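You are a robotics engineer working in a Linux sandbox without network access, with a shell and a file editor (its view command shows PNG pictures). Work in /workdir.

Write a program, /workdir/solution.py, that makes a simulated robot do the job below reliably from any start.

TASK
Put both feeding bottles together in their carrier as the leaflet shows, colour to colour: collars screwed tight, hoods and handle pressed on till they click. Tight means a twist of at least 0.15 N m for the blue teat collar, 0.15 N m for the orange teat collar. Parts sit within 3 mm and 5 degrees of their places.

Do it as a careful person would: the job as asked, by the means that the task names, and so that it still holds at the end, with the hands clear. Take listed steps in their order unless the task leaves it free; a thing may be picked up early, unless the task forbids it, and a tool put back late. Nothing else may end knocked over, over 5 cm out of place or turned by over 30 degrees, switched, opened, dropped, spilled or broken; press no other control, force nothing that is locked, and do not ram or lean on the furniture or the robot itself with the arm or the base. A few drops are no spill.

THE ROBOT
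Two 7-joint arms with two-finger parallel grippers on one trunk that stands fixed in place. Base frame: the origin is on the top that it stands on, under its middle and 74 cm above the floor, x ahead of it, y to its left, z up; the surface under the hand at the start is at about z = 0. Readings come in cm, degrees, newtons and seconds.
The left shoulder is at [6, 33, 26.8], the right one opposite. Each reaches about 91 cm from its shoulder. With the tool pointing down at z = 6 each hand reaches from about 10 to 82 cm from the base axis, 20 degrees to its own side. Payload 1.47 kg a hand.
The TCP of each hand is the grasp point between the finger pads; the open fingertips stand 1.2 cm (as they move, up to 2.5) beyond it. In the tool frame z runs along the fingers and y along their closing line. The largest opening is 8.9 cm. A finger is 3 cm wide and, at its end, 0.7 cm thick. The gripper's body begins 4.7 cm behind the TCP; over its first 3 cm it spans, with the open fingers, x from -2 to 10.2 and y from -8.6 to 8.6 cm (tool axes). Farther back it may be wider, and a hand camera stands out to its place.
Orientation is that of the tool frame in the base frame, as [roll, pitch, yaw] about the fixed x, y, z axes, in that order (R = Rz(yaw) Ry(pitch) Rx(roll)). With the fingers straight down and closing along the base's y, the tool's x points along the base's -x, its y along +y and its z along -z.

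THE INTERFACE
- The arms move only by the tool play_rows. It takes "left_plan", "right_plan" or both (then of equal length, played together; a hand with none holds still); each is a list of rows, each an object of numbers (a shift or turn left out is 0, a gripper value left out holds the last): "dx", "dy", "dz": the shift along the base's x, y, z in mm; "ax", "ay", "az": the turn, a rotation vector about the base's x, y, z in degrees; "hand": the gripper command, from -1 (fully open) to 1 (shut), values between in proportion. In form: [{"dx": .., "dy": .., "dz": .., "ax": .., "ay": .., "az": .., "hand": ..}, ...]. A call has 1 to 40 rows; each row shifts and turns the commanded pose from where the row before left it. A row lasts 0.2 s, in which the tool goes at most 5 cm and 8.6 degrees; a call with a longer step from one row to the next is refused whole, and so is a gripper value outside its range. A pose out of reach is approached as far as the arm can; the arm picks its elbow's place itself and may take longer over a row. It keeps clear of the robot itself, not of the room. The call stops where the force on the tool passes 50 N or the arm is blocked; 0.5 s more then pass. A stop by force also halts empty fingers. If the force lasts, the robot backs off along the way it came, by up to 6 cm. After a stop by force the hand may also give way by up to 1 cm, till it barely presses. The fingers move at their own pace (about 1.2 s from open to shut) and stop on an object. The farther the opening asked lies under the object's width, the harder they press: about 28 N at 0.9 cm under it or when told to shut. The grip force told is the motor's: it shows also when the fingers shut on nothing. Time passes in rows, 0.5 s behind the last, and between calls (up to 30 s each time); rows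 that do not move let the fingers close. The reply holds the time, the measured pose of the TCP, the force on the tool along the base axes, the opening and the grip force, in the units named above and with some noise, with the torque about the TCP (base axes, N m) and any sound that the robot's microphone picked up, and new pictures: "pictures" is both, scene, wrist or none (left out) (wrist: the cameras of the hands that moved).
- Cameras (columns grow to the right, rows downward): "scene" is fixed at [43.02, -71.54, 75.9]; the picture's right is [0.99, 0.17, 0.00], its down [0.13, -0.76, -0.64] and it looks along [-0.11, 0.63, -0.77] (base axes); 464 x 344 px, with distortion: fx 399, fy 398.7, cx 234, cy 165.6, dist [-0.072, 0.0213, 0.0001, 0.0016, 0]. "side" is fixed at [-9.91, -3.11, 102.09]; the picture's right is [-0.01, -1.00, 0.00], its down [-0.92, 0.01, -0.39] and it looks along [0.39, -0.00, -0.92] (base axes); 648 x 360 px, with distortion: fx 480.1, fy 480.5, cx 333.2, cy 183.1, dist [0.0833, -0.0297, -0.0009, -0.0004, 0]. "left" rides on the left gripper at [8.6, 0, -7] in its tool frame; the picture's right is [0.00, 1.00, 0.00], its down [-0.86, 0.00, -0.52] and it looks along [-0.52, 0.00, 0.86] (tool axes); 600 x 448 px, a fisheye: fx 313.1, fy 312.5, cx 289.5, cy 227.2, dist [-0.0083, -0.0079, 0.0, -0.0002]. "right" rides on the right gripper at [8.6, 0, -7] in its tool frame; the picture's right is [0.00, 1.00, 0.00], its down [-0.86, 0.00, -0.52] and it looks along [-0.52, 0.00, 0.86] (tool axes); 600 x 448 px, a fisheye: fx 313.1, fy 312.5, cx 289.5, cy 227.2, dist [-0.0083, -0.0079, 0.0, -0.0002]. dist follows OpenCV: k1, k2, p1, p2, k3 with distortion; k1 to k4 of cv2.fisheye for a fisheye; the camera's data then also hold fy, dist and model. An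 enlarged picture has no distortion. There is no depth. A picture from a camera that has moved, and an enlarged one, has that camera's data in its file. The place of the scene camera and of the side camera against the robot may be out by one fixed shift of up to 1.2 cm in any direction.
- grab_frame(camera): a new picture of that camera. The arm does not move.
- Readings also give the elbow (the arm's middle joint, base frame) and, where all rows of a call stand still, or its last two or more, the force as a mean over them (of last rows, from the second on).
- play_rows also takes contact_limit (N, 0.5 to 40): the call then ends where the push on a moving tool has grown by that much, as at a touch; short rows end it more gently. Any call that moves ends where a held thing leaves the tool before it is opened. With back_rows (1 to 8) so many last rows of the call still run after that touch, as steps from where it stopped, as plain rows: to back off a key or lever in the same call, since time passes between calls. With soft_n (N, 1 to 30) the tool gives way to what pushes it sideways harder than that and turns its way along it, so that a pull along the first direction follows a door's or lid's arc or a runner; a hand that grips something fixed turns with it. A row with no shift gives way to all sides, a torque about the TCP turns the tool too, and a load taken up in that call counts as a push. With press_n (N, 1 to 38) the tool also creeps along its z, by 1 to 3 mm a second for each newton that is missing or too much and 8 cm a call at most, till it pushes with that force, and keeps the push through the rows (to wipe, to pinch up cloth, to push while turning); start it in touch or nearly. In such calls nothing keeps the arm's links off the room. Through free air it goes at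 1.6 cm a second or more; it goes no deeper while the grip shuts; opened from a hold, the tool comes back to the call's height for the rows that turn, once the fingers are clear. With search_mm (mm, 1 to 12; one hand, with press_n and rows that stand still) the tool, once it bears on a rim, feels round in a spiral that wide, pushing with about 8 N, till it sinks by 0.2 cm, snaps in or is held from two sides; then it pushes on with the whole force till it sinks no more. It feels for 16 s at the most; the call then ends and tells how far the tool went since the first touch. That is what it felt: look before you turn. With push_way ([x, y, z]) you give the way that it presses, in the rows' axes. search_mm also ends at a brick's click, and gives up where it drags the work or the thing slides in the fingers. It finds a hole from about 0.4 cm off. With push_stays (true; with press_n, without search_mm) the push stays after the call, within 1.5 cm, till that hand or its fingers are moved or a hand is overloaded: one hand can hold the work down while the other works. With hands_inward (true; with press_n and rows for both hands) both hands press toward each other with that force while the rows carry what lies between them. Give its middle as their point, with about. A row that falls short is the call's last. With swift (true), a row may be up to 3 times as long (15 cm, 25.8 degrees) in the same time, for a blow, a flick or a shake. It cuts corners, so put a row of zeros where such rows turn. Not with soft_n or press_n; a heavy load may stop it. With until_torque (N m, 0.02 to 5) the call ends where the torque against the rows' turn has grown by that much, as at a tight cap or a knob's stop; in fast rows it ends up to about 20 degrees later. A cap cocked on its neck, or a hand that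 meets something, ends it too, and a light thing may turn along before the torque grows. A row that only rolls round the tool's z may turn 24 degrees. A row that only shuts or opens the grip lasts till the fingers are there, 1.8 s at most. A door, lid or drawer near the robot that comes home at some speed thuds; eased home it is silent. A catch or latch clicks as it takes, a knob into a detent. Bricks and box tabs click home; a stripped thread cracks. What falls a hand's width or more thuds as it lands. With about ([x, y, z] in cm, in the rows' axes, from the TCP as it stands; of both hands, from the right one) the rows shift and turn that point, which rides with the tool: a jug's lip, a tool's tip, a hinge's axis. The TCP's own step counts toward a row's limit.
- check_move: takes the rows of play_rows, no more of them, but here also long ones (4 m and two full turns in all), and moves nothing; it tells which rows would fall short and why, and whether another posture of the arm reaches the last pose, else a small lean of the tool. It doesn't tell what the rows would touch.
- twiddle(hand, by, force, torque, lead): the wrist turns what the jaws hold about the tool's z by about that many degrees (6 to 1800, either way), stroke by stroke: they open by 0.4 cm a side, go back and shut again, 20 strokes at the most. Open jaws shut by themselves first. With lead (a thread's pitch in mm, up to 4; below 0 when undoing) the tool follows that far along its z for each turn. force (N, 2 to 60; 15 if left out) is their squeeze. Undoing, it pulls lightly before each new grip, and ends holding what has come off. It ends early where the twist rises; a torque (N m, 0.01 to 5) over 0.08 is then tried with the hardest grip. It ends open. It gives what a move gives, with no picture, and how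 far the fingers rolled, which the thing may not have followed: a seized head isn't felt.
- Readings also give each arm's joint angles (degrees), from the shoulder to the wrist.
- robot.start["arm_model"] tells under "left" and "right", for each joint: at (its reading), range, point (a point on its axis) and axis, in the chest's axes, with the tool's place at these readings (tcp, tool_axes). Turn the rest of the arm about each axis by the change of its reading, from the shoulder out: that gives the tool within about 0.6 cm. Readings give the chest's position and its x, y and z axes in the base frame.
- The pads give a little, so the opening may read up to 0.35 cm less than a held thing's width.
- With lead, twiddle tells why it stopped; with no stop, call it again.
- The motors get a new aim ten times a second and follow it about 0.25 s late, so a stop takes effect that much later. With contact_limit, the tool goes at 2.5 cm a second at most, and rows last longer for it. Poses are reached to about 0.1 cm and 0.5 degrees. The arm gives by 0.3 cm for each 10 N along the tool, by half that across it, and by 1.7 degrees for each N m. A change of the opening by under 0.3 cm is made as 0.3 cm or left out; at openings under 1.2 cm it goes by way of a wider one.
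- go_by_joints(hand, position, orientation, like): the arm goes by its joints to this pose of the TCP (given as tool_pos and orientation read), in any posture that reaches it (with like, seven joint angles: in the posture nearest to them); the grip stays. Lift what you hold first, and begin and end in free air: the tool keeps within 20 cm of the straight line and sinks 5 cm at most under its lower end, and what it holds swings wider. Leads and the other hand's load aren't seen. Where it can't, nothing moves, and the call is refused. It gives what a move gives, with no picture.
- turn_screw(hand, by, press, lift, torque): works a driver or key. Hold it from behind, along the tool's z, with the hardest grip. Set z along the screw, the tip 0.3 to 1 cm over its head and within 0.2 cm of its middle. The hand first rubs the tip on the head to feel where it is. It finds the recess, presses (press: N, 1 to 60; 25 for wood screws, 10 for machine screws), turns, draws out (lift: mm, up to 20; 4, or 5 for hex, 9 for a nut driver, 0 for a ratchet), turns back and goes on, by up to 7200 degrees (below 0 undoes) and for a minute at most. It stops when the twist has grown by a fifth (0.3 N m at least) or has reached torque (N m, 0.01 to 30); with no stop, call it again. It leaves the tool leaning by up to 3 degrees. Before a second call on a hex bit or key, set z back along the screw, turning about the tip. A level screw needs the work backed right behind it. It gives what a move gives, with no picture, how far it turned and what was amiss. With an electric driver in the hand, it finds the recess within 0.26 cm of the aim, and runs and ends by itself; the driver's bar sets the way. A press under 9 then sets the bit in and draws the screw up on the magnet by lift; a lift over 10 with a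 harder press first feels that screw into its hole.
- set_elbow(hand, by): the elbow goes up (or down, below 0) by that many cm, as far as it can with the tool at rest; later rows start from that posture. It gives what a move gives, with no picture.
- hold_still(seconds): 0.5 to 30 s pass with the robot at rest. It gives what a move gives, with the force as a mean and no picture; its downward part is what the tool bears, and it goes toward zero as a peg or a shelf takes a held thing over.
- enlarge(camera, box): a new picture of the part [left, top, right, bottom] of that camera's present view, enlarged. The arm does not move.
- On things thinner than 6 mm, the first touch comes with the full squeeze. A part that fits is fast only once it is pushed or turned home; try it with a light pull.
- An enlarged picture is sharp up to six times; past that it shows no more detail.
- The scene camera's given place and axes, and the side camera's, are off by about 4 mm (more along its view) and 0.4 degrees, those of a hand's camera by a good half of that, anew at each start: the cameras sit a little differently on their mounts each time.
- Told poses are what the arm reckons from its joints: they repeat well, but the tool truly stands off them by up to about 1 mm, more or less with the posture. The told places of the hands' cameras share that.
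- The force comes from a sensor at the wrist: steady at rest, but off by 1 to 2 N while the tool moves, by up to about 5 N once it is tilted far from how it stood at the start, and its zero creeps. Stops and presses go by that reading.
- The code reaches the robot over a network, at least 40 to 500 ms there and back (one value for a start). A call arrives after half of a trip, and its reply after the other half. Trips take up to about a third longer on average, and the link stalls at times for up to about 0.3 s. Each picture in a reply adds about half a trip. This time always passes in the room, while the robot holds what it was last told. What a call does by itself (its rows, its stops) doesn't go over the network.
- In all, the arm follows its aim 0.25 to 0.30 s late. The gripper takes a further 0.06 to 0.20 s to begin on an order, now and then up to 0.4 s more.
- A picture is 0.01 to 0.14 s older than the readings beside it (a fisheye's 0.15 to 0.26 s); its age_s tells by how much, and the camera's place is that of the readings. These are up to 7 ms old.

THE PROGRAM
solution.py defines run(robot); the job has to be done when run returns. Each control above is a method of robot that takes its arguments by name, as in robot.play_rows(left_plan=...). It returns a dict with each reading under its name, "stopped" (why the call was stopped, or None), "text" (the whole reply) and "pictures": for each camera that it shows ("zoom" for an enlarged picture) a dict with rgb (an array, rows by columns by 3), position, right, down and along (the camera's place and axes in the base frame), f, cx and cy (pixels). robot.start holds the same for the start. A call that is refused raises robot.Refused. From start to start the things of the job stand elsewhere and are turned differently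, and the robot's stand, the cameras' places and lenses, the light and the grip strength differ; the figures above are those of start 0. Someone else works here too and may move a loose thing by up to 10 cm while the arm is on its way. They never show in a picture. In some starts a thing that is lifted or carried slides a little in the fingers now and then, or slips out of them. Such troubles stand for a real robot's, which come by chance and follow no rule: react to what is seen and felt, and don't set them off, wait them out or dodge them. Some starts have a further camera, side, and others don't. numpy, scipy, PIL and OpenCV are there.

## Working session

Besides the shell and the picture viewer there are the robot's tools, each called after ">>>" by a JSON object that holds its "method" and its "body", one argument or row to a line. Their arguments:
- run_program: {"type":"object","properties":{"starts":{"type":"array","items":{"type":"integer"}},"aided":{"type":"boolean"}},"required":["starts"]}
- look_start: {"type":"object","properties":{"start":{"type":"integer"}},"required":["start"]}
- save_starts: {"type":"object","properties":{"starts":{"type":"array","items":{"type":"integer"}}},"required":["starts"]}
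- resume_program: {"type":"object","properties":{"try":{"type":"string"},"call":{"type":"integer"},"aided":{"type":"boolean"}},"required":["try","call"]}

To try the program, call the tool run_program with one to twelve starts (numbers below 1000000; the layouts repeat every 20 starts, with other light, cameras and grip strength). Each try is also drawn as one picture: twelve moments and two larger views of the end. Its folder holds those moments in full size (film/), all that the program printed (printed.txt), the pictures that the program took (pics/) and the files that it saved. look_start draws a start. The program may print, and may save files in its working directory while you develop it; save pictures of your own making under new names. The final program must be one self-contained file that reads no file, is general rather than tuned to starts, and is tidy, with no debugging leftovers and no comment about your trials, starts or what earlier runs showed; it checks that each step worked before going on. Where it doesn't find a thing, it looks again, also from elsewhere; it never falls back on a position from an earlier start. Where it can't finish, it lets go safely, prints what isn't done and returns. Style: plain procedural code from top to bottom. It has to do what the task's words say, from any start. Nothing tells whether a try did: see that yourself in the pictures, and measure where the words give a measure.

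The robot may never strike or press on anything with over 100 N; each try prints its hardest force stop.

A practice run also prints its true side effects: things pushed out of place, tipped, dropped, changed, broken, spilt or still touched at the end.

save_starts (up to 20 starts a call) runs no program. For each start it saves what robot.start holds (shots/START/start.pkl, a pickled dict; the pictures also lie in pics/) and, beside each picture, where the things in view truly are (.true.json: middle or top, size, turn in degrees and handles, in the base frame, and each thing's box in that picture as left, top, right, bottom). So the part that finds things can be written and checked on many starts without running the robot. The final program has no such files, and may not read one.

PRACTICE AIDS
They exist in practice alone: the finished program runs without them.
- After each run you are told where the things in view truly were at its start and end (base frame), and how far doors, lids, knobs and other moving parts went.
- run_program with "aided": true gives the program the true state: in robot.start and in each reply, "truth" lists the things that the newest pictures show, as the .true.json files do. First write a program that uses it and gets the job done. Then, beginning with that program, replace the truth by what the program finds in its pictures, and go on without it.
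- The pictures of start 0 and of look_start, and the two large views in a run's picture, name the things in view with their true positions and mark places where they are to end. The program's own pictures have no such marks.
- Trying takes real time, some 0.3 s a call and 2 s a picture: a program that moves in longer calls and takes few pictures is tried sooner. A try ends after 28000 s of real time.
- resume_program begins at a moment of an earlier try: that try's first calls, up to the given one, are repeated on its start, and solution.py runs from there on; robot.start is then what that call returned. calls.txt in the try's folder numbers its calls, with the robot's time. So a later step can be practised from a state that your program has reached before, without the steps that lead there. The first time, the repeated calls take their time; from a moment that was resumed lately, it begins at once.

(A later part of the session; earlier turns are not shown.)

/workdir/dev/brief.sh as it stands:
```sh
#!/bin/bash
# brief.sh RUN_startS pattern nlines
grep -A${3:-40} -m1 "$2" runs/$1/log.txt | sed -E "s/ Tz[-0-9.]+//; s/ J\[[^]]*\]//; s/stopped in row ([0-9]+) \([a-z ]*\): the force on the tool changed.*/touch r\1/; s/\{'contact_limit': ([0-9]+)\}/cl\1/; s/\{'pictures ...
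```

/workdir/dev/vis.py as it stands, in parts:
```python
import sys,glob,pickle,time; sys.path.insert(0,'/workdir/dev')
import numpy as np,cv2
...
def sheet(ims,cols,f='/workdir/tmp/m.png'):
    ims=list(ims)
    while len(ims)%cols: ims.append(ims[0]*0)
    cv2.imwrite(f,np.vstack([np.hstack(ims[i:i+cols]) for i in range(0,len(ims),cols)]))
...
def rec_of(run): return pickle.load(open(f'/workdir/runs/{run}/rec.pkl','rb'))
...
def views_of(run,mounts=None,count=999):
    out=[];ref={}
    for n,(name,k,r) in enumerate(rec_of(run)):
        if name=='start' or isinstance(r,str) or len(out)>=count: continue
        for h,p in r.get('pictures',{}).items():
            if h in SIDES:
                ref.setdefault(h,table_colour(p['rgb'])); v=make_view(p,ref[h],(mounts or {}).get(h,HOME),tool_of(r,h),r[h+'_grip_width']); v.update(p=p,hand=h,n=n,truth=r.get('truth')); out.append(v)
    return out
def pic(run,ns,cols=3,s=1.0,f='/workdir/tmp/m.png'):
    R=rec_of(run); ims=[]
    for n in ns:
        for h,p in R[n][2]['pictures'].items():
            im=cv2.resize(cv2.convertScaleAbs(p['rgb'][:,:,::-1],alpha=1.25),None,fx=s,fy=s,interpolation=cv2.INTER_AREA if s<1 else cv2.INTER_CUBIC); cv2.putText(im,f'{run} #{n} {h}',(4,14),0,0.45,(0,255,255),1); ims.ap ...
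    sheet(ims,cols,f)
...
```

>>> {"method": "run_program", "body": {
  "starts": [55,46,50,51,52,54,56,57],
  "aided": true
}}

```text
start 55: the program ran to its end; ended at 821 s after 349 calls; force stops 0; side effects: none; picture: runs/025_start55/film.png
truly, at the start (base frame, cm): bottle carrier middle [22.6, -7.0, 1.7], turned -22.0 degrees; blue feeding bottle middle [36.3, 25.8, 5.7], turned -101.0 degrees; vent tube middle [35.7, 17.7, 4.6], turned 79.0 degrees; teat middle [26.3, 11.4, 2.5], turned 79.0 degrees; orange feeding bottle middle [31.2, -48.9, 5.7], turned -73.0 degrees; vent tube middle [36.6, -38.9, 4.6], turned 107.0 degrees; teat middle [26.6, -33.6, 2.5], turned 107.0 degrees; blue teat collar middle [23.3, -50.2, 1.6], turned 107.0 degrees; blue bottle hood middle [21.4, 27.7, 2.7], turned 79.0 degrees; orange teat collar middle [18.7, 14.0, 1.6], turned 79.0 degrees; orange bottle hood middle [19.3, -36.8, 2.7], turned 107.0 degrees; carrier handle middle [39.0, -47.1, 9.7], turned 107.0 degrees; bottle leaflet middle [57.5, -9.0, 13.3], turned -90.0 degrees; purple drying tray middle [28.9, -41.2, 3.0], turned -73.0 degrees; green drying tray middle [27.9, 19.3, 3.0], turned -101.0 degrees
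truly, at the end (base frame, cm): bottle carrier middle [23.3, -7.2, 1.7], turned -26.0 degrees; blue feeding bottle middle [18.4, -4.8, 5.8], turned -101.0 degrees; vent tube middle [18.4, -4.7, 8.8], turned 142.0 degrees; teat middle [18.3, -4.7, 13.4], turned 123.0 degrees; orange feeding bottle middle [28.3, -9.7, 5.8], turned -16.0 degrees; vent tube middle [28.3, -9.7, 8.8], turned 105.0 degrees; teat middle [28.4, -9.7, 13.4], turned 89.0 degrees; blue teat collar middle [18.4, -4.8, 11.1], turned -3.0 degrees; blue bottle hood middle [18.4, -4.8, 14.1], turned 143.0 degrees; orange teat collar middle [28.3, -9.7, 11.1], turned -135.0 degrees; orange bottle hood middle [28.3, -9.7, 14.1], turned 113.0 degrees; carrier handle middle [23.3, -7.2, 10.5], turned 157.0 degrees; purple drying tray middle [29.0, -41.2, 3.0], turned -73.0 degrees; green drying tray middle [27.9, 19.2, 3.0], turned -101.0 degrees

start 46: the program ran to its end; ended at 764 s after 407 calls; force stops 0; side effects: none; picture: runs/025_start46/film.png
truly, at the start (base frame, cm): bottle carrier middle [31.7, 2.6, 1.7], turned -22.0 degrees; blue feeding bottle middle [41.7, 37.2, 5.7], turned -104.0 degrees; vent tube middle [40.8, 29.2, 4.6], turned 76.0 degrees; teat middle [31.1, 23.3, 2.5], turned 76.0 degrees; orange feeding bottle middle [32.1, -33.8, 5.7], turned -88.0 degrees; vent tube middle [39.8, -25.5, 4.6], turned 92.0 degrees; teat middle [31.5, -17.8, 2.5], turned 92.0 degrees; blue teat collar middle [24.1, -33.0, 1.6], turned 92.0 degrees; blue bottle hood middle [26.8, 39.8, 2.7], turned 76.0 degrees; orange teat collar middle [23.6, 26.2, 1.6], turned 76.0 degrees; orange bottle hood middle [23.6, -19.1, 2.7], turned 92.0 degrees; carrier handle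 middle [40.1, -34.0, 9.7], turned 92.0 degrees; green drying tray middle [33.0, 31.1, 3.0], turned -104.0 degrees; bottle leaflet middle [61.3, 4.2, 13.3], turned -88.0 degrees; purple drying tray middle [31.8, -25.8, 3.0], turned -88.0 degrees
truly, at the end (base frame, cm): bottle carrier middle [32.3, 2.3, 1.7], turned -24.0 degrees; blue feeding bottle middle [27.2, 4.5, 5.8], turned 17.0 degrees; vent tube middle [27.2, 4.5, 8.8], turned -59.0 degrees; teat middle [27.2, 4.5, 13.4], turned 70.0 degrees; orange feeding bottle middle [37.4, 0.0, 5.8], turned -89.0 degrees; vent tube middle [37.4, 0.0, 8.8], turned 73.0 degrees; teat middle [37.4, 0.0, 13.4], turned 75.0 degrees; blue teat collar middle [27.2, 4.5, 11.1], turned 150.0 degrees; blue bottle hood middle [27.2, 4.5, 14.1], turned 137.0 degrees; orange teat collar middle [37.4, 0.0, 11.1], turned -137.0 degrees; orange bottle hood middle [37.4, 0.0, 14.1], turned 92.0 degrees; carrier handle middle [32.3, 2.3, 10.5], turned 152.0 degrees; green drying tray middle [32.9, 31.1, 3.0], turned -104.0 degrees; purple drying tray middle [31.8, -25.7, 3.0], turned -88.0 degrees

start 50: the program ran to its end; ended at 804 s after 436 calls; force stops 0; side effects: none; picture: runs/025_start50/film.png
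truly, at the start (base frame, cm): bottle carrier middle [30.4, -2.4, 1.7], turned -37.0 degrees; blue feeding bottle middle [42.3, 38.5, 5.7], turned -94.0 degrees; vent tube middle [42.7, 30.4, 4.6], turned 86.0 degrees; teat middle [34.2, 23.0, 2.5], turned 86.0 degrees; orange feeding bottle middle [34.2, -37.3, 5.7], turned -80.0 degrees; vent tube middle [40.7, -28.0, 4.6], turned 100.0 degrees; teat middle [31.5, -21.5, 2.5], turned 100.0 degrees; blue teat collar middle [26.1, -37.7, 1.6], turned 100.0 degrees; blue bottle hood middle [27.2, 38.5, 2.7], turned 86.0 degrees; orange teat collar middle [26.3, 24.5, 1.6], turned 86.0 degrees; orange bottle hood middle [23.7, -23.9, 2.7], turned 100.0 degrees; carrier handle middle [42.2, -36.4, 9.7], turned 100.0 degrees; bottle leaflet middle [60.6, -7.5, 13.3], turned -93.0 degrees; green drying tray middle [34.7, 31.0, 3.0], turned -94.0 degrees; purple drying tray middle [32.8, -29.4, 3.0], turned -80.0 degrees
truly, at the end (base frame, cm): bottle carrier middle [30.7, -2.7, 1.7], turned -39.0 degrees; blue feeding bottle middle [26.4, 0.7, 5.8], turned -104.0 degrees; teat middle [26.4, 0.8, 13.4], turned 89.0 degrees; orange feeding bottle middle [35.1, -6.3, 5.8], turned -36.0 degrees; vent tube middle [35.0, -6.2, 8.8], turned 98.0 degrees; teat middle [35.0, -6.2, 13.4], turned -21.0 degrees; blue teat collar middle [26.4, 0.7, 11.1], turned -38.0 degrees; blue bottle hood middle [26.4, 0.7, 14.1], turned 161.0 degrees; orange teat collar middle [35.1, -6.3, 11.1], turned -129.0 degrees; orange bottle hood middle [35.1, -6.3, 14.1], turned -22.0 degrees; carrier handle middle [30.7, -2.7, 10.5], turned -117.0 degrees; green drying tray middle [34.7, 31.0, 3.0], turned -94.0 degrees; purple drying tray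 middle [32.3, -29.5, 3.0], turned -79.0 degrees

start 51: the program ran to its end; ended at 204 s after 102 calls; force stops 0; side effects: none; picture: runs/025_start51/film.png
truly, at the start (base frame, cm): bottle carrier middle [33.6, 2.4, 1.7], turned 95.0 degrees; blue feeding bottle middle [40.6, 41.0, 5.7], turned -96.0 degrees; vent tube middle [40.8, 33.0, 4.6], turned 84.0 degrees; teat middle [32.0, 25.9, 2.5], turned 84.0 degrees; orange feeding bottle middle [32.2, -39.4, 5.7], turned -95.0 degrees; vent tube middle [40.9, -32.1, 4.6], turned 85.0 degrees; teat middle [33.6, -23.4, 2.5], turned 85.0 degrees; blue teat collar middle [24.3, -37.7, 1.6], turned 85.0 degrees; blue bottle hood middle [25.6, 41.6, 2.7], turned 84.0 degrees; orange teat collar middle [24.1, 27.7, 1.6], turned 84.0 degrees; orange bottle hood middle [25.6, -23.7, 2.7], turned 85.0 degrees; carrier handle middle [40.1, -40.6, 9.7], turned 85.0 degrees; green drying tray middle [32.8, 33.8, 3.0], turned -96.0 degrees; bottle leaflet middle [60.7, 3.6, 13.3], turned -89.0 degrees; purple drying tray middle [32.9, -31.4, 3.0], turned -95.0 degrees
truly, at the end (base frame, cm): bottle carrier middle [34.4, 1.6, 1.7], turned 92.0 degrees; blue feeding bottle middle [40.5, 12.4, 2.6], turned 172.0 degrees; vent tube middle [40.8, 33.0, 4.6], turned 84.0 degrees; teat middle [32.0, 25.9, 2.5], turned 84.0 degrees; orange feeding bottle middle [32.2, -39.4, 5.7], turned -95.0 degrees; vent tube middle [40.9, -32.1, 4.6], turned 85.0 degrees; teat middle [33.6, -23.4, 2.5], turned 85.0 degrees; blue teat collar middle [24.3, -37.7, 1.6], turned 85.0 degrees; blue bottle hood middle [25.6, 41.6, 2.7], turned 84.0 degrees; orange teat collar middle [24.1, 27.7, 1.6], turned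 84.0 degrees; orange bottle hood middle [25.6, -23.7, 2.7], turned 85.0 degrees; carrier handle middle [40.1, -40.6, 9.7], turned 85.0 degrees; green drying tray middle [32.8, 33.8, 3.0], turned -96.0 degrees; purple drying tray middle [32.9, -31.4, 3.0], turned -95.0 degrees
Stopped: the blue bottle could not be put in its place. Not done: blue bottle, orange bottle, orange vent, blue vent, blue teat, orange teat, blue collar, orange collar, blue hood, orange hood, handle.

start 52: the program ran to its end; ended at 1075 s after 456 calls; force stops 0; side effects: none; picture: runs/025_start52/film.png
truly, at the start (base frame, cm): bottle carrier middle [35.3, 19.7, 1.7], turned 178.0 degrees; blue feeding bottle middle [38.2, 48.2, 5.7], turned -88.0 degrees; vent tube middle [39.4, 40.2, 4.6], turned 92.0 degrees; teat middle [31.6, 32.0, 2.5], turned 92.0 degrees; orange feeding bottle middle [31.9, -32.2, 5.7], turned -100.0 degrees; vent tube middle [41.2, -25.8, 4.6], turned 80.0 degrees; teat middle [34.8, -16.5, 2.5], turned 80.0 degrees; blue teat collar middle [24.2, -29.8, 1.6], turned 80.0 degrees; blue bottle hood middle [23.2, 46.7, 2.7], turned 92.0 degrees; orange teat collar middle [23.6, 32.8, 1.6], turned 92.0 degrees; orange bottle hood middle [26.7, -16.0, 2.7], turned 80.0 degrees; carrier handle middle [39.6, -34.2, 9.7], turned 80.0 degrees; bottle leaflet middle [62.6, 11.4, 13.3], turned -90.0 degrees; green drying tray middle [31.4, 40.0, 3.0], turned -88.0 degrees; purple drying tray middle [33.3, -24.3, 3.0], turned -100.0 degrees
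truly, at the end (base frame, cm): bottle carrier middle [35.7, 20.0, 1.7], turned 176.0 degrees; blue feeding bottle middle [30.1, 20.4, 5.8], turned -81.0 degrees; vent tube middle [30.2, 20.4, 8.8], turned -170.0 degrees; teat middle [30.1, 20.5, 13.4], turned 161.0 degrees; orange feeding bottle middle [41.2, 19.7, 5.8], turned 27.0 degrees; vent tube middle [41.2, 19.7, 8.8], turned 69.0 degrees; teat middle [41.2, 19.8, 13.4], turned 77.0 degrees; blue teat collar middle [30.1, 20.4, 11.1], turned 134.0 degrees; blue bottle hood middle [30.1, 20.4, 14.1], turned 146.0 degrees; orange teat collar middle [41.2, 19.7, 11.1], turned -107.0 degrees; orange bottle hood middle [41.2, 19.7, 14.1], turned 117.0 degrees; carrier handle middle [35.7, 20.0, 10.5], turned 57.0 degrees; green drying tray middle [31.4, 40.0, 3.0], turned -88.0 degrees; purple drying tray middle [33.3, -24.4, 3.0], turned -100.0 degrees

start 54: the program ran to its end; ended at 793 s after 399 calls; force stops 0; side effects: none; picture: runs/025_start54/film.png
truly, at the start (base frame, cm): bottle carrier middle [35.9, -2.3, 1.7], turned -159.0 degrees; blue feeding bottle middle [38.5, 44.6, 5.7], turned -83.0 degrees; vent tube middle [40.4, 36.8, 4.6], turned 97.0 degrees; teat middle [33.4, 27.9, 2.5], turned 97.0 degrees; orange feeding bottle middle [32.8, -38.2, 5.7], turned -95.0 degrees; vent tube middle [41.5, -30.9, 4.6], turned 85.0 degrees; teat middle [34.3, -22.2, 2.5], turned 85.0 degrees; blue teat collar middle [24.9, -36.4, 1.6], turned 85.0 degrees; blue bottle hood middle [23.7, 41.9, 2.7], turned 97.0 degrees; orange teat collar middle [25.3, 27.9, 1.6], turned 97.0 degrees; orange bottle hood middle [26.2, -22.5, 2.7], turned 85.0 degrees; carrier handle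 middle [40.7, -39.4, 9.7], turned 85.0 degrees; green drying tray middle [32.4, 35.8, 3.0], turned -83.0 degrees; bottle leaflet middle [61.4, 7.6, 13.3], turned -87.0 degrees; purple drying tray middle [33.5, -30.2, 3.0], turned -95.0 degrees
truly, at the end (base frame, cm): bottle carrier middle [36.9, -3.5, 1.7], turned -173.0 degrees; blue feeding bottle middle [42.5, -2.9, 5.8], turned 170.0 degrees; vent tube middle [42.5, -2.8, 8.8], turned 86.0 degrees; teat middle [42.5, -2.8, 13.4], turned 88.0 degrees; orange feeding bottle middle [31.3, -4.2, 5.8], turned 81.0 degrees; vent tube middle [31.3, -4.1, 8.8], turned 41.0 degrees; teat middle [31.3, -4.1, 13.4], turned -18.0 degrees; blue teat collar middle [42.5, -2.9, 11.1], turned -126.0 degrees; blue bottle hood middle [42.5, -2.9, 14.1], turned 97.0 degrees; orange teat collar middle [31.3, -4.2, 11.1], turned -47.0 degrees; orange bottle hood middle [31.3, -4.2, 14.1], turned 4.0 degrees; carrier handle middle [36.9, -3.5, 10.5], turned 86.0 degrees; green drying tray middle [32.5, 35.9, 3.0], turned -83.0 degrees; purple drying tray middle [33.5, -30.2, 3.0], turned -95.0 degrees

start 56: the program ran to its end; ended at 1027 s after 485 calls; force stops 0; side effects: none; picture: runs/025_start56/film.png
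truly, at the start (base frame, cm): bottle carrier middle [29.7, -3.8, 1.7], turned 8.0 degrees; blue feeding bottle middle [35.6, 37.4, 5.7], turned -65.0 degrees; vent tube middle [39.9, 30.5, 4.6], turned 115.0 degrees; teat middle [36.0, 19.9, 2.5], turned 115.0 degrees; orange feeding bottle middle [33.7, -45.6, 5.7], turned -100.0 degrees; vent tube middle [43.0, -39.1, 4.6], turned 80.0 degrees; teat middle [36.6, -29.8, 2.5], turned 80.0 degrees; blue teat collar middle [26.0, -43.2, 1.6], turned 80.0 degrees; blue bottle hood middle [22.4, 30.2, 2.7], turned 115.0 degrees; orange teat collar middle [28.3, 17.5, 1.6], turned 115.0 degrees; orange bottle hood middle [28.5, -29.4, 2.7], turned 80.0 degrees; carrier handle middle [41.5, -47.5, 9.7], turned 80.0 degrees; bottle leaflet middle [62.3, -4.4, 13.3], turned -89.0 degrees; purple drying tray middle [35.1, -37.7, 3.0], turned -100.0 degrees; green drying tray middle [32.6, 27.2, 3.0], turned -65.0 degrees
truly, at the end (base frame, cm): bottle carrier middle [30.1, -4.2, 1.7], turned 0.0 degrees; blue feeding bottle middle [35.7, -4.2, 5.8], turned 110.0 degrees; vent tube middle [35.7, -4.3, 8.8], turned 91.0 degrees; teat middle [35.8, -4.3, 13.4], turned 96.0 degrees; orange feeding bottle middle [24.5, -4.2, 5.8], turned 175.0 degrees; vent tube middle [24.4, -4.2, 8.8], turned 62.0 degrees; teat middle [24.5, -4.2, 13.4], turned -17.0 degrees; blue teat collar middle [35.7, -4.2, 11.1], turned 126.0 degrees; blue bottle hood middle [35.7, -4.2, 14.1], turned 114.0 degrees; orange teat collar middle [24.5, -4.2, 11.1], turned -149.0 degrees; orange bottle hood middle [24.5, -4.2, 14.1], turned -10.0 degrees; carrier handle middle [30.1, -4.2, 10.5], turned 77.0 degrees; purple drying tray middle [35.1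, -37.7, 3.0], turned -100.0 degrees; green drying tray middle [32.7, 27.4, 3.0], turned -65.0 degrees

start 57: the program ran to its end; ended at 270 s after 129 calls; force stops 1, the hardest at 67 N; side effects: none; picture: runs/025_start57/film.png
truly, at the start (base frame, cm): bottle carrier middle [26.7, -4.3, 1.7], turned -23.0 degrees; blue feeding bottle middle [42.1, 36.6, 5.7], turned -105.0 degrees; vent tube middle [41.1, 28.6, 4.6], turned 75.0 degrees; teat middle [31.3, 22.9, 2.5], turned 75.0 degrees; orange feeding bottle middle [35.5, -40.6, 5.7], turned -75.0 degrees; vent tube middle [41.2, -30.8, 4.6], turned 105.0 degrees; teat middle [31.4, -25.2, 2.5], turned 105.0 degrees; blue teat collar middle [27.5, -41.7, 1.6], turned 105.0 degrees; blue bottle hood middle [27.4, 39.4, 2.7], turned 75.0 degrees; orange teat collar middle [23.8, 25.9, 1.6], turned 75.0 degrees; orange bottle hood middle [23.9, -28.2, 2.7], turned 105.0 degrees; carrier handle middle [43.4, -39.1, 9.7], turned 105.0 degrees; bottle leaflet middle [61.9, -5.0, 13.3], turned -88.0 degrees; green drying tray middle [33.3, 30.6, 3.0], turned -105.0 degrees; purple drying tray middle [33.4, -32.9, 3.0], turned -75.0 degrees
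truly, at the end (base frame, cm): bottle carrier middle [26.9, -3.2, 1.7], turned -17.0 degrees; blue feeding bottle middle [21.6, -1.5, 5.8], turned -175.0 degrees; vent tube middle [26.9, 3.7, 1.3], turned -117.0 degrees; teat middle [31.3, 22.9, 2.5], turned 75.0 degrees; orange feeding bottle middle [32.3, -4.9, 5.8], turned 5.0 degrees; vent tube middle [32.2, -4.9, 8.8], turned 143.0 degrees; teat middle [31.4, -25.2, 2.5], turned 105.0 degrees; blue teat collar middle [27.5, -41.8, 1.6], turned 105.0 degrees; blue bottle hood middle [27.4, 39.4, 2.7], turned 75.0 degrees; orange teat collar middle [23.8, 25.9, 1.6], turned 75.0 degrees; orange bottle hood middle [23.9, -28.2, 2.7], turned 105.0 degrees; carrier handle middle [43.4, -39.1, 9.7], turned 105.0 degrees; purple drying tray middle [33.4, -32.9, 3.0], turned -75.0 degrees; green drying tray middle [33.3, 30.6, 3.0], turned -105.0 degrees
Stopped: the blue vent lies where it cannot be taken. Not done: blue vent, blue teat, orange teat, blue collar, orange collar, blue hood, orange hood, handle.
```

```bash
cd /workdir && python3 dev/summ.py 025 | sed -E 's/#[0-9]+:(thud|search) \| //g' | cut -c1-1300
```

```text
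025_start46 fetches 15 #34:DROP C blue bottle t0 | #36:reloc | #69:DROP C orange bottle t0 | #71:reloc | #122:DROP C blue vent t0 | #124:reloc | Gl65/7.20 | #182:DROP E orange teat t0 | #190:locate_part collar err [-5.06 -0.75 -0.  ] | #190:= locate_part(blue collar) -> False ERR collar -5.06 -0.75 -0.00 tilt 0/0 | #190:reloc | twist 0.44 | #272:DROP E orange collar t0 | twist 0.41 | real 1524 cpu 35
025_start50 fetches 15 #37:DROP E blue bottle t0 | #76:DROP E orange vent t0 | #133:DROP C orange teat t0 | #135:reloc | twist 0.73 | twist 0.40 | #305:DROP C blue hood t91 | #307:reloc | Gl90/2.40 | #321: it found no way there; nothing moved | #322:reach | #323:reach | #357:DROP C orange hood t180 | #359:reloc | Gr-45/2.40 | Gr55/2.40 | #380:locate_part hood err [-0.08 -0.08 -0.41] | #391:measure_grip hood err [-0.08  0.41  0.06] | #421:DROP E handle t0 | real 1654 cpu 36
025_start51 fetches 12 #34:DROP C blue bottle t90 | #36:reloc | Gl-90/7.00 | Gl-65/7.00 | Gl-75/7.00 | Gl55/7.00 | Gl65/7.00 | Gl-90/7.00 | Gl-90/10.0 | Gl55/10.0 | Gl-65/7.00 | Gl45/10.0 | Gl-75/10.0 | #100:!! fit_part(blue bottle) Unfinished('the blue bottle could not be put in its pla | real 248 cpu 25
025_start52 fetches 18 #53:DROP C orange bottle t90 | #55:reloc | Gr-90/7.00 | Gr-90/10.0 | #76: it found no way there; nothing moved | #174:DROP C blue collar t0 | #176:reloc | twist 0.42 | twist 0.45 | #324:slid blue hood 0.36 | #326:DROP D blue hood t21 | #330:measure_seat hood err [ 1.01  0.91 -0.35] | #330:= measure_seat(blue hood) -> False ERR hood 1.01 0.91 -0.35 tilt 0/21 | #371:DROP A orange hood t0 | #373:reloc | #417:DROP C handle t91 | #419:reloc | Gr45/17.2 | #424:locate_part handle err [-0.11  0.15 -0.58] | Gr55/17.2 | real 2008 cpu 47
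025_start54 fetches 12 #34:DROP C blue bottle t90 | #36:reloc | Gl-75/7.00 | #69:DROP A orange bottle t0 | #73:gripsup orange bottle 0.41 | #73:measure_grip bottle err [-0.02 -0.06  2.05] | #80:gripsup orange bottle 0.49 | #80:measure_grip bottle err [-0.01  0.    2.03] | #82:gripsup orange bottle 0.43 | #82:measure_grip bottle err [0.02 0.   1.89] | #89:slid orange bottle 1.65 | twist 0.42 | twist 0.47 | real 1668 cpu 34
025_start55 fetches 11 #151:DROP E blue collar t0 | twist 0.43 | twist 0.68 | #308:slid orange hood 0.67 | real 1618 cpu 29
025_start56 fetches 21 #33:DROP A blue bottle t0 | #37:measure_grip bottle err [-0.09 -0.    2.  ] | #44:measure_grip bottle err [-0.01 -0.09  0.62] | #44:slid blue bottle 1.49 | #46:slid blue bottle 0.85 | #66:DROP B orange bottle t0 | #68:reloc | #119:DROP C blue vent t0 | #121:reloc | Gl-90/7.20 | Gl90/7.20 | Gl75/7.20 | Gr-90/7.20 | Gl-75/7.20 | Gl-90/7.20 | #168:measure_grip vent err [ 0.13  0.81 -0.53] | #168:slid blue vent 1.37 | #170:measure_grip vent err [-0.08  0.4  -0.35] | #170:slid blue vent 0.66 | #172:slid blue vent 0.36 | #231:DROP C blue collar t180 | #233:reloc | Gr-45/1.00 | Gr55/1.00 | twist 0.42 | #331:DROP C orange collar t0 | #333:reloc | twist 0.40 | #410:slid blue hood 0.55 | #415:DROP E blue hood t0 | #470:DROP E handle t0 | real 2127 cpu 46
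025_start57 fetches 9 #34:DROP C blue bottle t90 | #38:measure_seat bottle err [-13.23  -4.56   3.2 ] | #38:= measure_seat(blue bottle) -> False ERR bottle -13.23 -4.56 3.20 tilt 0/90 | #38:locate_part bottle err [-13.23  -4.56   3.2 ] | #38:= locate_part(blue bottle) -> False ERR bottle -13.23 -4.56 3.20 tilt 0/90 | #38:reloc | Gl45/7.00 | #54:slid blue bottle 0.35 | #110:thud, thud | #111:DROP C blue vent t0 | #113:reloc | Gl45/7.20 | Gr45/7.20 | #123: the force on the tool passed its limit at 67 N (the readings are from | Gl45/7.20 | #127:!! fit_part(blue vent) Unfinished('the blue vent lies where it cannot be taken') | real 345 cpu 17
```

```bash
cd /workdir && dev/brief.sh 025_start57 'DROP C blue vent' 30 200 | grep -v "seen_grip\|settle_askew"; echo; dev/brief.sh 025_start51 'DROP C blue bottle' 75 130 | grep -v "seen_grip\|settle_askew\|>> fetch\| J \|PIC" | head -32
```

```text
DROP C blue vent [39. 16. 23.] [('vent tube',[26.6,2.4,1.3],79),('vent tube',[32.0,-6.4,8.8],0)]
<< put_in(left blue vent) -> False 
  #112 l n2  p[38.89,16.4,23.01] o[0.4,8.9] F[-0.2,0.1,0.2] w3.46/0  
  #113 l n2  p[38.92,16.41,24.03] o[0.5,8.9] F[-0.2,-0.2,-0.1] w3.46/0  
>> relocate(blue vent [38.89 16.4  23.02])
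  #114 l J  p[41.52,15.06,31.03] o[-10.0,-26.9] F[0.0,0.0,0.0] w3.46/0  
  #115 l n1 PIC p[41.51,15.06,30.99] o[-9.9,-26.8] F[-0.0,-0.0,0.0] w3.46/0  
>> fetch(blue vent)
 = choose_grasp(blue vent) -> (left,(180.00,45,(7.20,1.80,0.60,0.90))) 
  #116 l n1  p[41.51,15.06,30.99] o[-9.9,-26.8] F[0.0,-0.0,0.0] w4.25/0  
  #117 l J  p[21.05,2.85,17.0] o[-33.9,-5.1] F[-0.2,0.2,0.2] w4.25/0  
  #118 l n4  p[21.09,1.97,9.85] o[-33.9,-3.5] F[0.4,-4.5,24.0] w4.97/8  
>> fetch(blue vent)
 = choose_grasp(blue vent) -> (right,(180.00,45,(7.20,1.80,0.60,0.90))) 
  #119 l n3  p[21.13,2.99,15.65] o[-34.2,-5.2] F[-0.4,0.5,0.5] w4.32/0  
  #120 l J  p[32.96,46.06,32.01] o[-0.1,-0.1] F[-0.4,0.2,0.1] w4.25/0  
  #121 r n1  p[32.99,-46.0,31.99] o[-0.1,0.2] F[-0.1,-0.0,-0.4] w4.21/0  
  #122 r J  p[21.02,2.9,16.92] o[-34.2,-5.0] F[-0.2,0.8,-2.5] w4.21/0  
  #123 r n4  p[21.22,4.23,12.62] o[-34.7,-5.4] F[-0.1,-0.8,2.9] w4.25/1 STOP stopped in row 4 (right hand): the force on the tool passed its limit at 67 N (the readings are from after the {'stops so f
>> fetch(blue vent)
 = choose_grasp(blue vent) -> (left,(180.00,45,(7.20,1.80,0.60,0.90))) 
  #124 r n2  p[21.2,4.21,16.86] o[-34.2,-5.9] F[-0.4,1.0,-2.2] w4.54/0  {'stops so far': '1,the hardest at 67 N'}
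  #125 r J  p[32.96,-46.04,32.09] o[0.0,0.0] F[-0.2,-0.2,-0.5] w4.54/0  {'stops so far': '1,the hardest at 67 N'}
  #126 l J  p[21.03,2.85,16.98] o[-34.0,-4.9] F[-0.4,0.3,0.2] w4.25/0  {'stops so far': '1,the hardest at 67 N'}
  #127 l n4  p[21.08,1.96,9.85] o[-33.6,-3.4] F[0.6,-4.3,22.7] w4.97/6  {'stops so far': '1,the hardest at 67 N'}
>> fetch(blue vent)
!! choose_grasp(blue vent) Unfinished('the blue vent lies where it cannot be taken')
!! fetch(blue vent) Unfinished('the blue vent lies where it cannot be taken')
!! fit_part(blue vent) Unfinished('the blue vent lies where it cannot be taken')
  #128 l n3  p[21.1,2.95,15.74] o[-34.1,-5.0] F[-0.2,0.1,-0.2] w4.36/0  {'stops so far': '1,the hardest at 67 N'}
  #129 l J  p[32.94,46.0,32.03] o[-0.1,0.0] F[-0.1,0.0,0.1] w4.25/0  {'stops so far': '1,the hardest at 67 N'}

DROP C blue bottle [37. 13. 22.] [('blue feeding bottle',[39.1,12.5,2.6],90)]
<< put_in(left blue bottle) -> False 
  #35 l n2  p[37.03,12.59,21.5] o[0.1,-154.6] F[0.2,0.2,0.1] w6.84/0  
  #36 l n2  p[37.03,12.59,22.51] o[0.1,-154.6] F[0.1,0.1,-0.1] w6.84/0  
>> relocate(blue bottle [37.03 12.59 21.5 ])
 = choose_grasp(blue bottle) -> (left,(360.00,-90,(7.00,5.20,1.40,0.90))) 
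  #39 l n1  p[39.49,10.94,30.94] o[-10.0,-33.4] F[0.0,0.1,0.1] w7.63/0  
 = locate_part(blue bottle) -> True ERR bottle -0.08 -0.11 0.02 tilt 90/90
  #42 l n2  p[38.83,10.47,9.1] o[0.1,-96.3] F[0.0,0.2,0.2] w7.63/0  
  #43 l n14 cl5 p[38.86,10.58,5.06] o[0.1,-96.3] F[0.1,0.3,1.4] w7.63/1 STOP touch r12
 = choose_grasp(blue bottle) -> (left,(0.00,-65,(7.00,5.20,1.40,0.90))) 
  #44 l n2  p[38.77,10.63,10.95] o[0.0,-96.3] F[0.3,-0.3,0.7] w7.63/0  
  #46 l n2  p[38.78,9.8,10.2] o[24.9,-95.9] F[0.4,0.1,0.7] w7.63/0  
 = locate_part(blue bottle) -> True ERR bottle -0.10 -0.17 0.02 tilt 90/90
  #48 l n2  p[38.74,9.65,9.01] o[25.2,-96.0] F[0.3,-0.2,0.7] w7.63/0  
  #49 l n15 cl5 p[38.77,9.57,5.1] o[24.9,-96.4] F[-0.3,0.0,1.5] w7.63/0 STOP touch r13
 = choose_grasp(blue bottle) -> (left,(0.00,-75,(7.00,5.20,1.40,0.90))) 
  #50 l n2  p[38.67,9.75,9.51] o[24.9,-96.4] F[0.4,0.2,0.4] w7.63/0  
 = locate_part(blue bottle) -> True ERR bottle -0.11 -0.13 0.02 tilt 90/90
  #53 l n2  p[38.68,10.03,9.07] o[15.0,-95.8] F[0.1,0.1,0.4] w7.63/0  
  #54 l n15 cl5 p[38.75,9.92,5.12] o[14.9,-95.8] F[-0.2,-0.2,1.4] w7.63/0 STOP touch r13
 = choose_grasp(blue bottle) -> (left,(180.00,55,(7.00,5.20,1.40,0.90))) 
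  #55 l n3  p[38.67,10.01,12.56] o[14.8,-95.8] F[0.1,0.0,0.4] w7.63/0  
  #57 l n2  p[38.66,9.55,10.14] o[-35.0,84.0] F[0.4,0.1,0.9] w7.63/0  
 = locate_part(blue bottle) -> True ERR bottle -0.11 -0.10 0.02 tilt 90/90
  #59 l n2  p[38.66,9.57,9.06] o[-35.0,83.5] F[0.3,0.0,0.5] w7.63/0  
  #60 l n16 cl5 p[38.72,9.58,5.12] o[-34.9,83.6] F[0.6,-0.4,1.0] w7.63/0 STOP touch r13
 = choose_grasp(blue bottle) -> (left,(180.00,65,(7.00,5.20,1.40,0.90))) 
  #61 l n2  p[38.71,9.55,9.52] o[-34.8,83.5] F[0.5,0.1,0.6] w7.63/0  
 = locate_part(blue bottle) -> True ERR bottle -0.08 -0.07 0.02 tilt 90/90
  #64 l n2  p[38.78,9.83,9.03] o[-25.1,84.3] F[0.3,-0.1,0.6] w7.63/0  
  #65 l n15 cl5 p[38.75,9.8,5.14] o[-25.3,83.6] F[0.0,0.2,1.8] w7.63/1 STOP touch r12
```

```bash
cd /workdir && python3 - <<'EOF'
import sys; sys.path.insert(0,'/workdir/dev')
from vis import *
ims=[]
for run,ns in (('025_start57',(115,126)),('025_start51',(38,42))):
    R=rec_of(run)
    for n in ns:
        while not (isinstance(R[n][2],dict) and R[n][2].get('pictures')): n-=1
        for h,p in R[n][2]['pictures'].items():
            im=cv2.resize(cv2.convertScaleAbs(p['rgb'][:,:,::-1],alpha=1.25),None,fx=.7,fy=.7,interpolation=cv2.INTER_AREA); cv2.putText(im,f'{run} #{n} {h}',(4,14),0,0.45,(0,255,255),1); ims.append(im)
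sheet(ims,2)
R=rec_of('025_start50')
print([(n,[x['centre'] for x in r['truth'] if x['name']=='vent tube']) for n,(a,b,r) in enumerate(R) if isinstance(r,dict) and r.get('pictures')][-3:])
EOF
```

```text
[(421, [[35.0, -6.2, 8.8]]), (425, [[35.0, -6.2, 8.8]]), (428, [[35.0, -6.2, 8.8]])]
```

View /workdir/tmp/m.png

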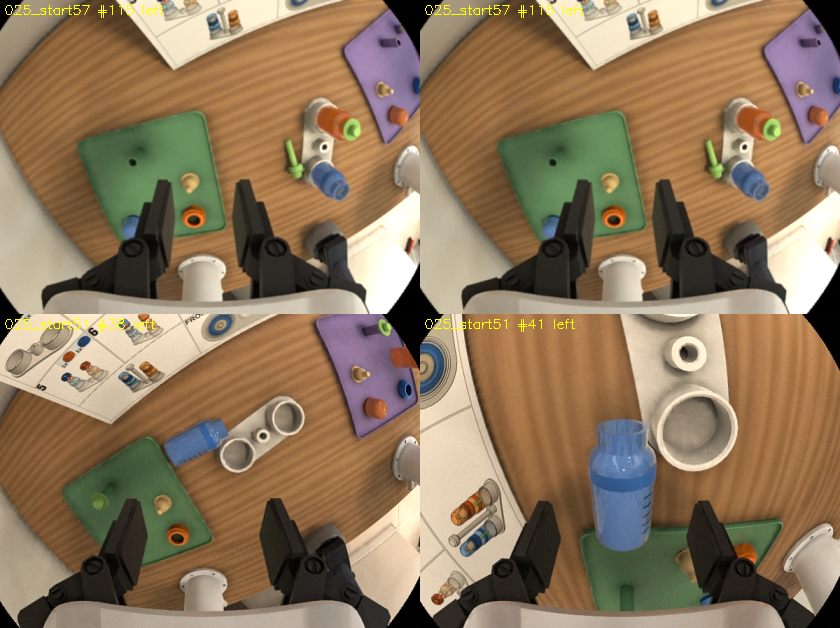

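```bash
cd /workdir && wc -l src/*.py && cat src/a_head.py
```

```text
   70 src/a_head.py
  326 src/b_see.py
  161 src/c_spot.py
  252 src/d_arm.py
  199 src/e_find.py
  475 src/f_work.py
 1483 total
"""Assemble two feeding bottles in their carrier, in the order of the leaflet.

Lengths are in cm and angles in degrees. A pose is a pair (position, rotation matrix) in the base
frame; a part's pose has its origin in the middle of its foot and its z along its axis. A hand's
azimuth is the side that its camera is on, and its lean the tilt about its closing line.
"""
from collections import namedtuple
from types import SimpleNamespace

import cv2
import numpy as np
from scipy.spatial.transform import Rotation

UP = np.array([0.0, 0.0, 1.0])
EYE = np.eye(3)
HOME = (np.zeros(3), EYE)
SIDES = {"left": 1, "right": -1}
OTHER = {"left": "right", "right": "left"}
AZIMUTHS = np.arange(0, 360, 10)
FULL_OPENING = 8.88

# Outlines (radius, height) of the round parts, going up on the outside and down on the inside.
# A third number marks a corner that shows as a line in a picture.
OUTLINES = {
    "bottle": [(0, 0), (2.27, 0), (2.58, 0.4), (2.58, 6.75), (2.62, 6.76), (2.62, 7.87), (2.55, 7.9), (2.3, 8.65),
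               (1.83, 9.15), (1.83, 10.6, 1), (1.5, 10.6, 1), (1.5, 9.2), (0, 9.2)],
    "vent": [(0, 0), (0.45, 0), (0.6, 0.3), (0.6, 5.2), (1.07, 5.2), (1.44, 5.7), (1.44, 6.2), (1.8, 6.2, 1),
             (1.8, 6.4, 1), (0.9, 6.4), (0.9, 7.5), (0.7, 7.8, 1), (0, 7.8)],
    "teat": [(0, 1.7), (1.0, 1.7), (1.0, 0, 1), (1.8, 0, 1), (1.8, 0.3, 1), (1.35, 0.3), (1.35, 1.7), (1.12, 2.22),
             (0.66, 2.73), (0.52, 3.2), (0.59, 3.7), (0.45, 4.05), (0, 4.1)],
    "collar": [(1.41, 1.9), (1.9, 1.9), (1.9, 0, 1), (2.38, 0, 1), (2.38, 1.8, 1), (1.95, 1.8), (1.95, 2.25),
               (1.8, 2.4), (1.41, 2.4, 1), (1.41, 1.9)],
    "hood": [(0, 0), (2.26, 0), (2.26, 2.9), (2.05, 4.1), (1.4, 4.62), (0, 4.7)],
    "handle": [(0, 0), (0.45, 0), (0.6, 0.3), (0.6, 1.6), (0.8, 1.6), (0.8, 15.6), (1.7, 16.4, 1), (1.7, 17.8, 1),
               (1.3, 18.2, 1), (0, 18.2)],
    "socket": [(3.1, 0.5), (3.1, 3.4, 1), (2.85, 3.4), (2.65, 3.2, 1), (2.65, 0.5)],
    "boss": [(1.2, 0.5), (1.2, 3.0, 1), (0.8, 3.0), (0.6, 2.82, 1), (0.6, 0.5)],
    "sleeve": [(0, 0), (1.05, 0), (1.05, 5.5), (0, 5.5)],
    "stand": [(0, 0), (1.2, 0), (1.2, 1.8), (0, 1.8)],
}
SOCKET_OFFSET = 5.6
PLATE_RADIUS = 3.79
PLATE_TOP = 0.45
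TRAY_TOP = 0.4

# Parts that stand in a holder on their tray: the holder, and the height of their foot in it.
HOLDERS = {"vent": ("sleeve", 0.7), "handle": ("stand", 0.6)}
# The angle between a part's axis and the vertical when it lies on its side.
LYING = {"bottle": 90, "vent": 79, "teat": 109, "collar": 90, "hood": 90, "handle": 86}
# The height of a part's foot in the finished set.
SEATS = {"bottle": 0.5, "vent": 4.9, "teat": 11.3, "collar": 9.9, "hood": 11.7, "handle": 1.4}
# Where a part is held: the height on its axis, its width there, how far the fingers reach below
# that height, and how much they squeeze. A bottle that lies can be held by its neck, too.
Hold = namedtuple("Hold", "height width depth squeeze")
HOLDS = {"bottle": Hold(7.0, 5.2, 1.4, 0.9), "vent": Hold(7.2, 1.8, 0.6, 0.9), "teat": Hold(1.1, 2.64, 0.6, 0.5),
         "collar": Hold(1.0, 4.75, 0.6, 0.9), "hood": Hold(2.4, 4.5, 0.9, 0.45), "handle": Hold(17.2, 3.4, 0.7, 0.9)}
NECK_HOLD = Hold(10.0, 3.66, 0.7, 0.9)
# For a part's foot on its way in: the top of what it goes over or into, the height at which it
# first comes to rest, and the height under which it counts as entered.
ENTRIES = {"bottle": (3.4, 0.5, 1.0), "vent": (11.1, 4.9, 5.3), "teat": (12.7, 11.3, 11.7),
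           "collar": (15.4, 10.5, 11.1), "hood": (15.4, 11.7, 12.35), "handle": (3.0, 1.5, 2.0)}
# Parts that change their shape in the grip.
SOFT = ("teat", "hood")
TIGHT_TORQUE = 0.4
# The robot's own mast and arm bases, as posts (x, y, top, radius).
ROBOT_POSTS = [(2, 0, 14, 6.5), (-2, 0, 90, 4), (6, 33, 32, 5.5), (6, -33, 32, 5.5)]


class Unfinished(Exception):
    """A step could not be done."""
```

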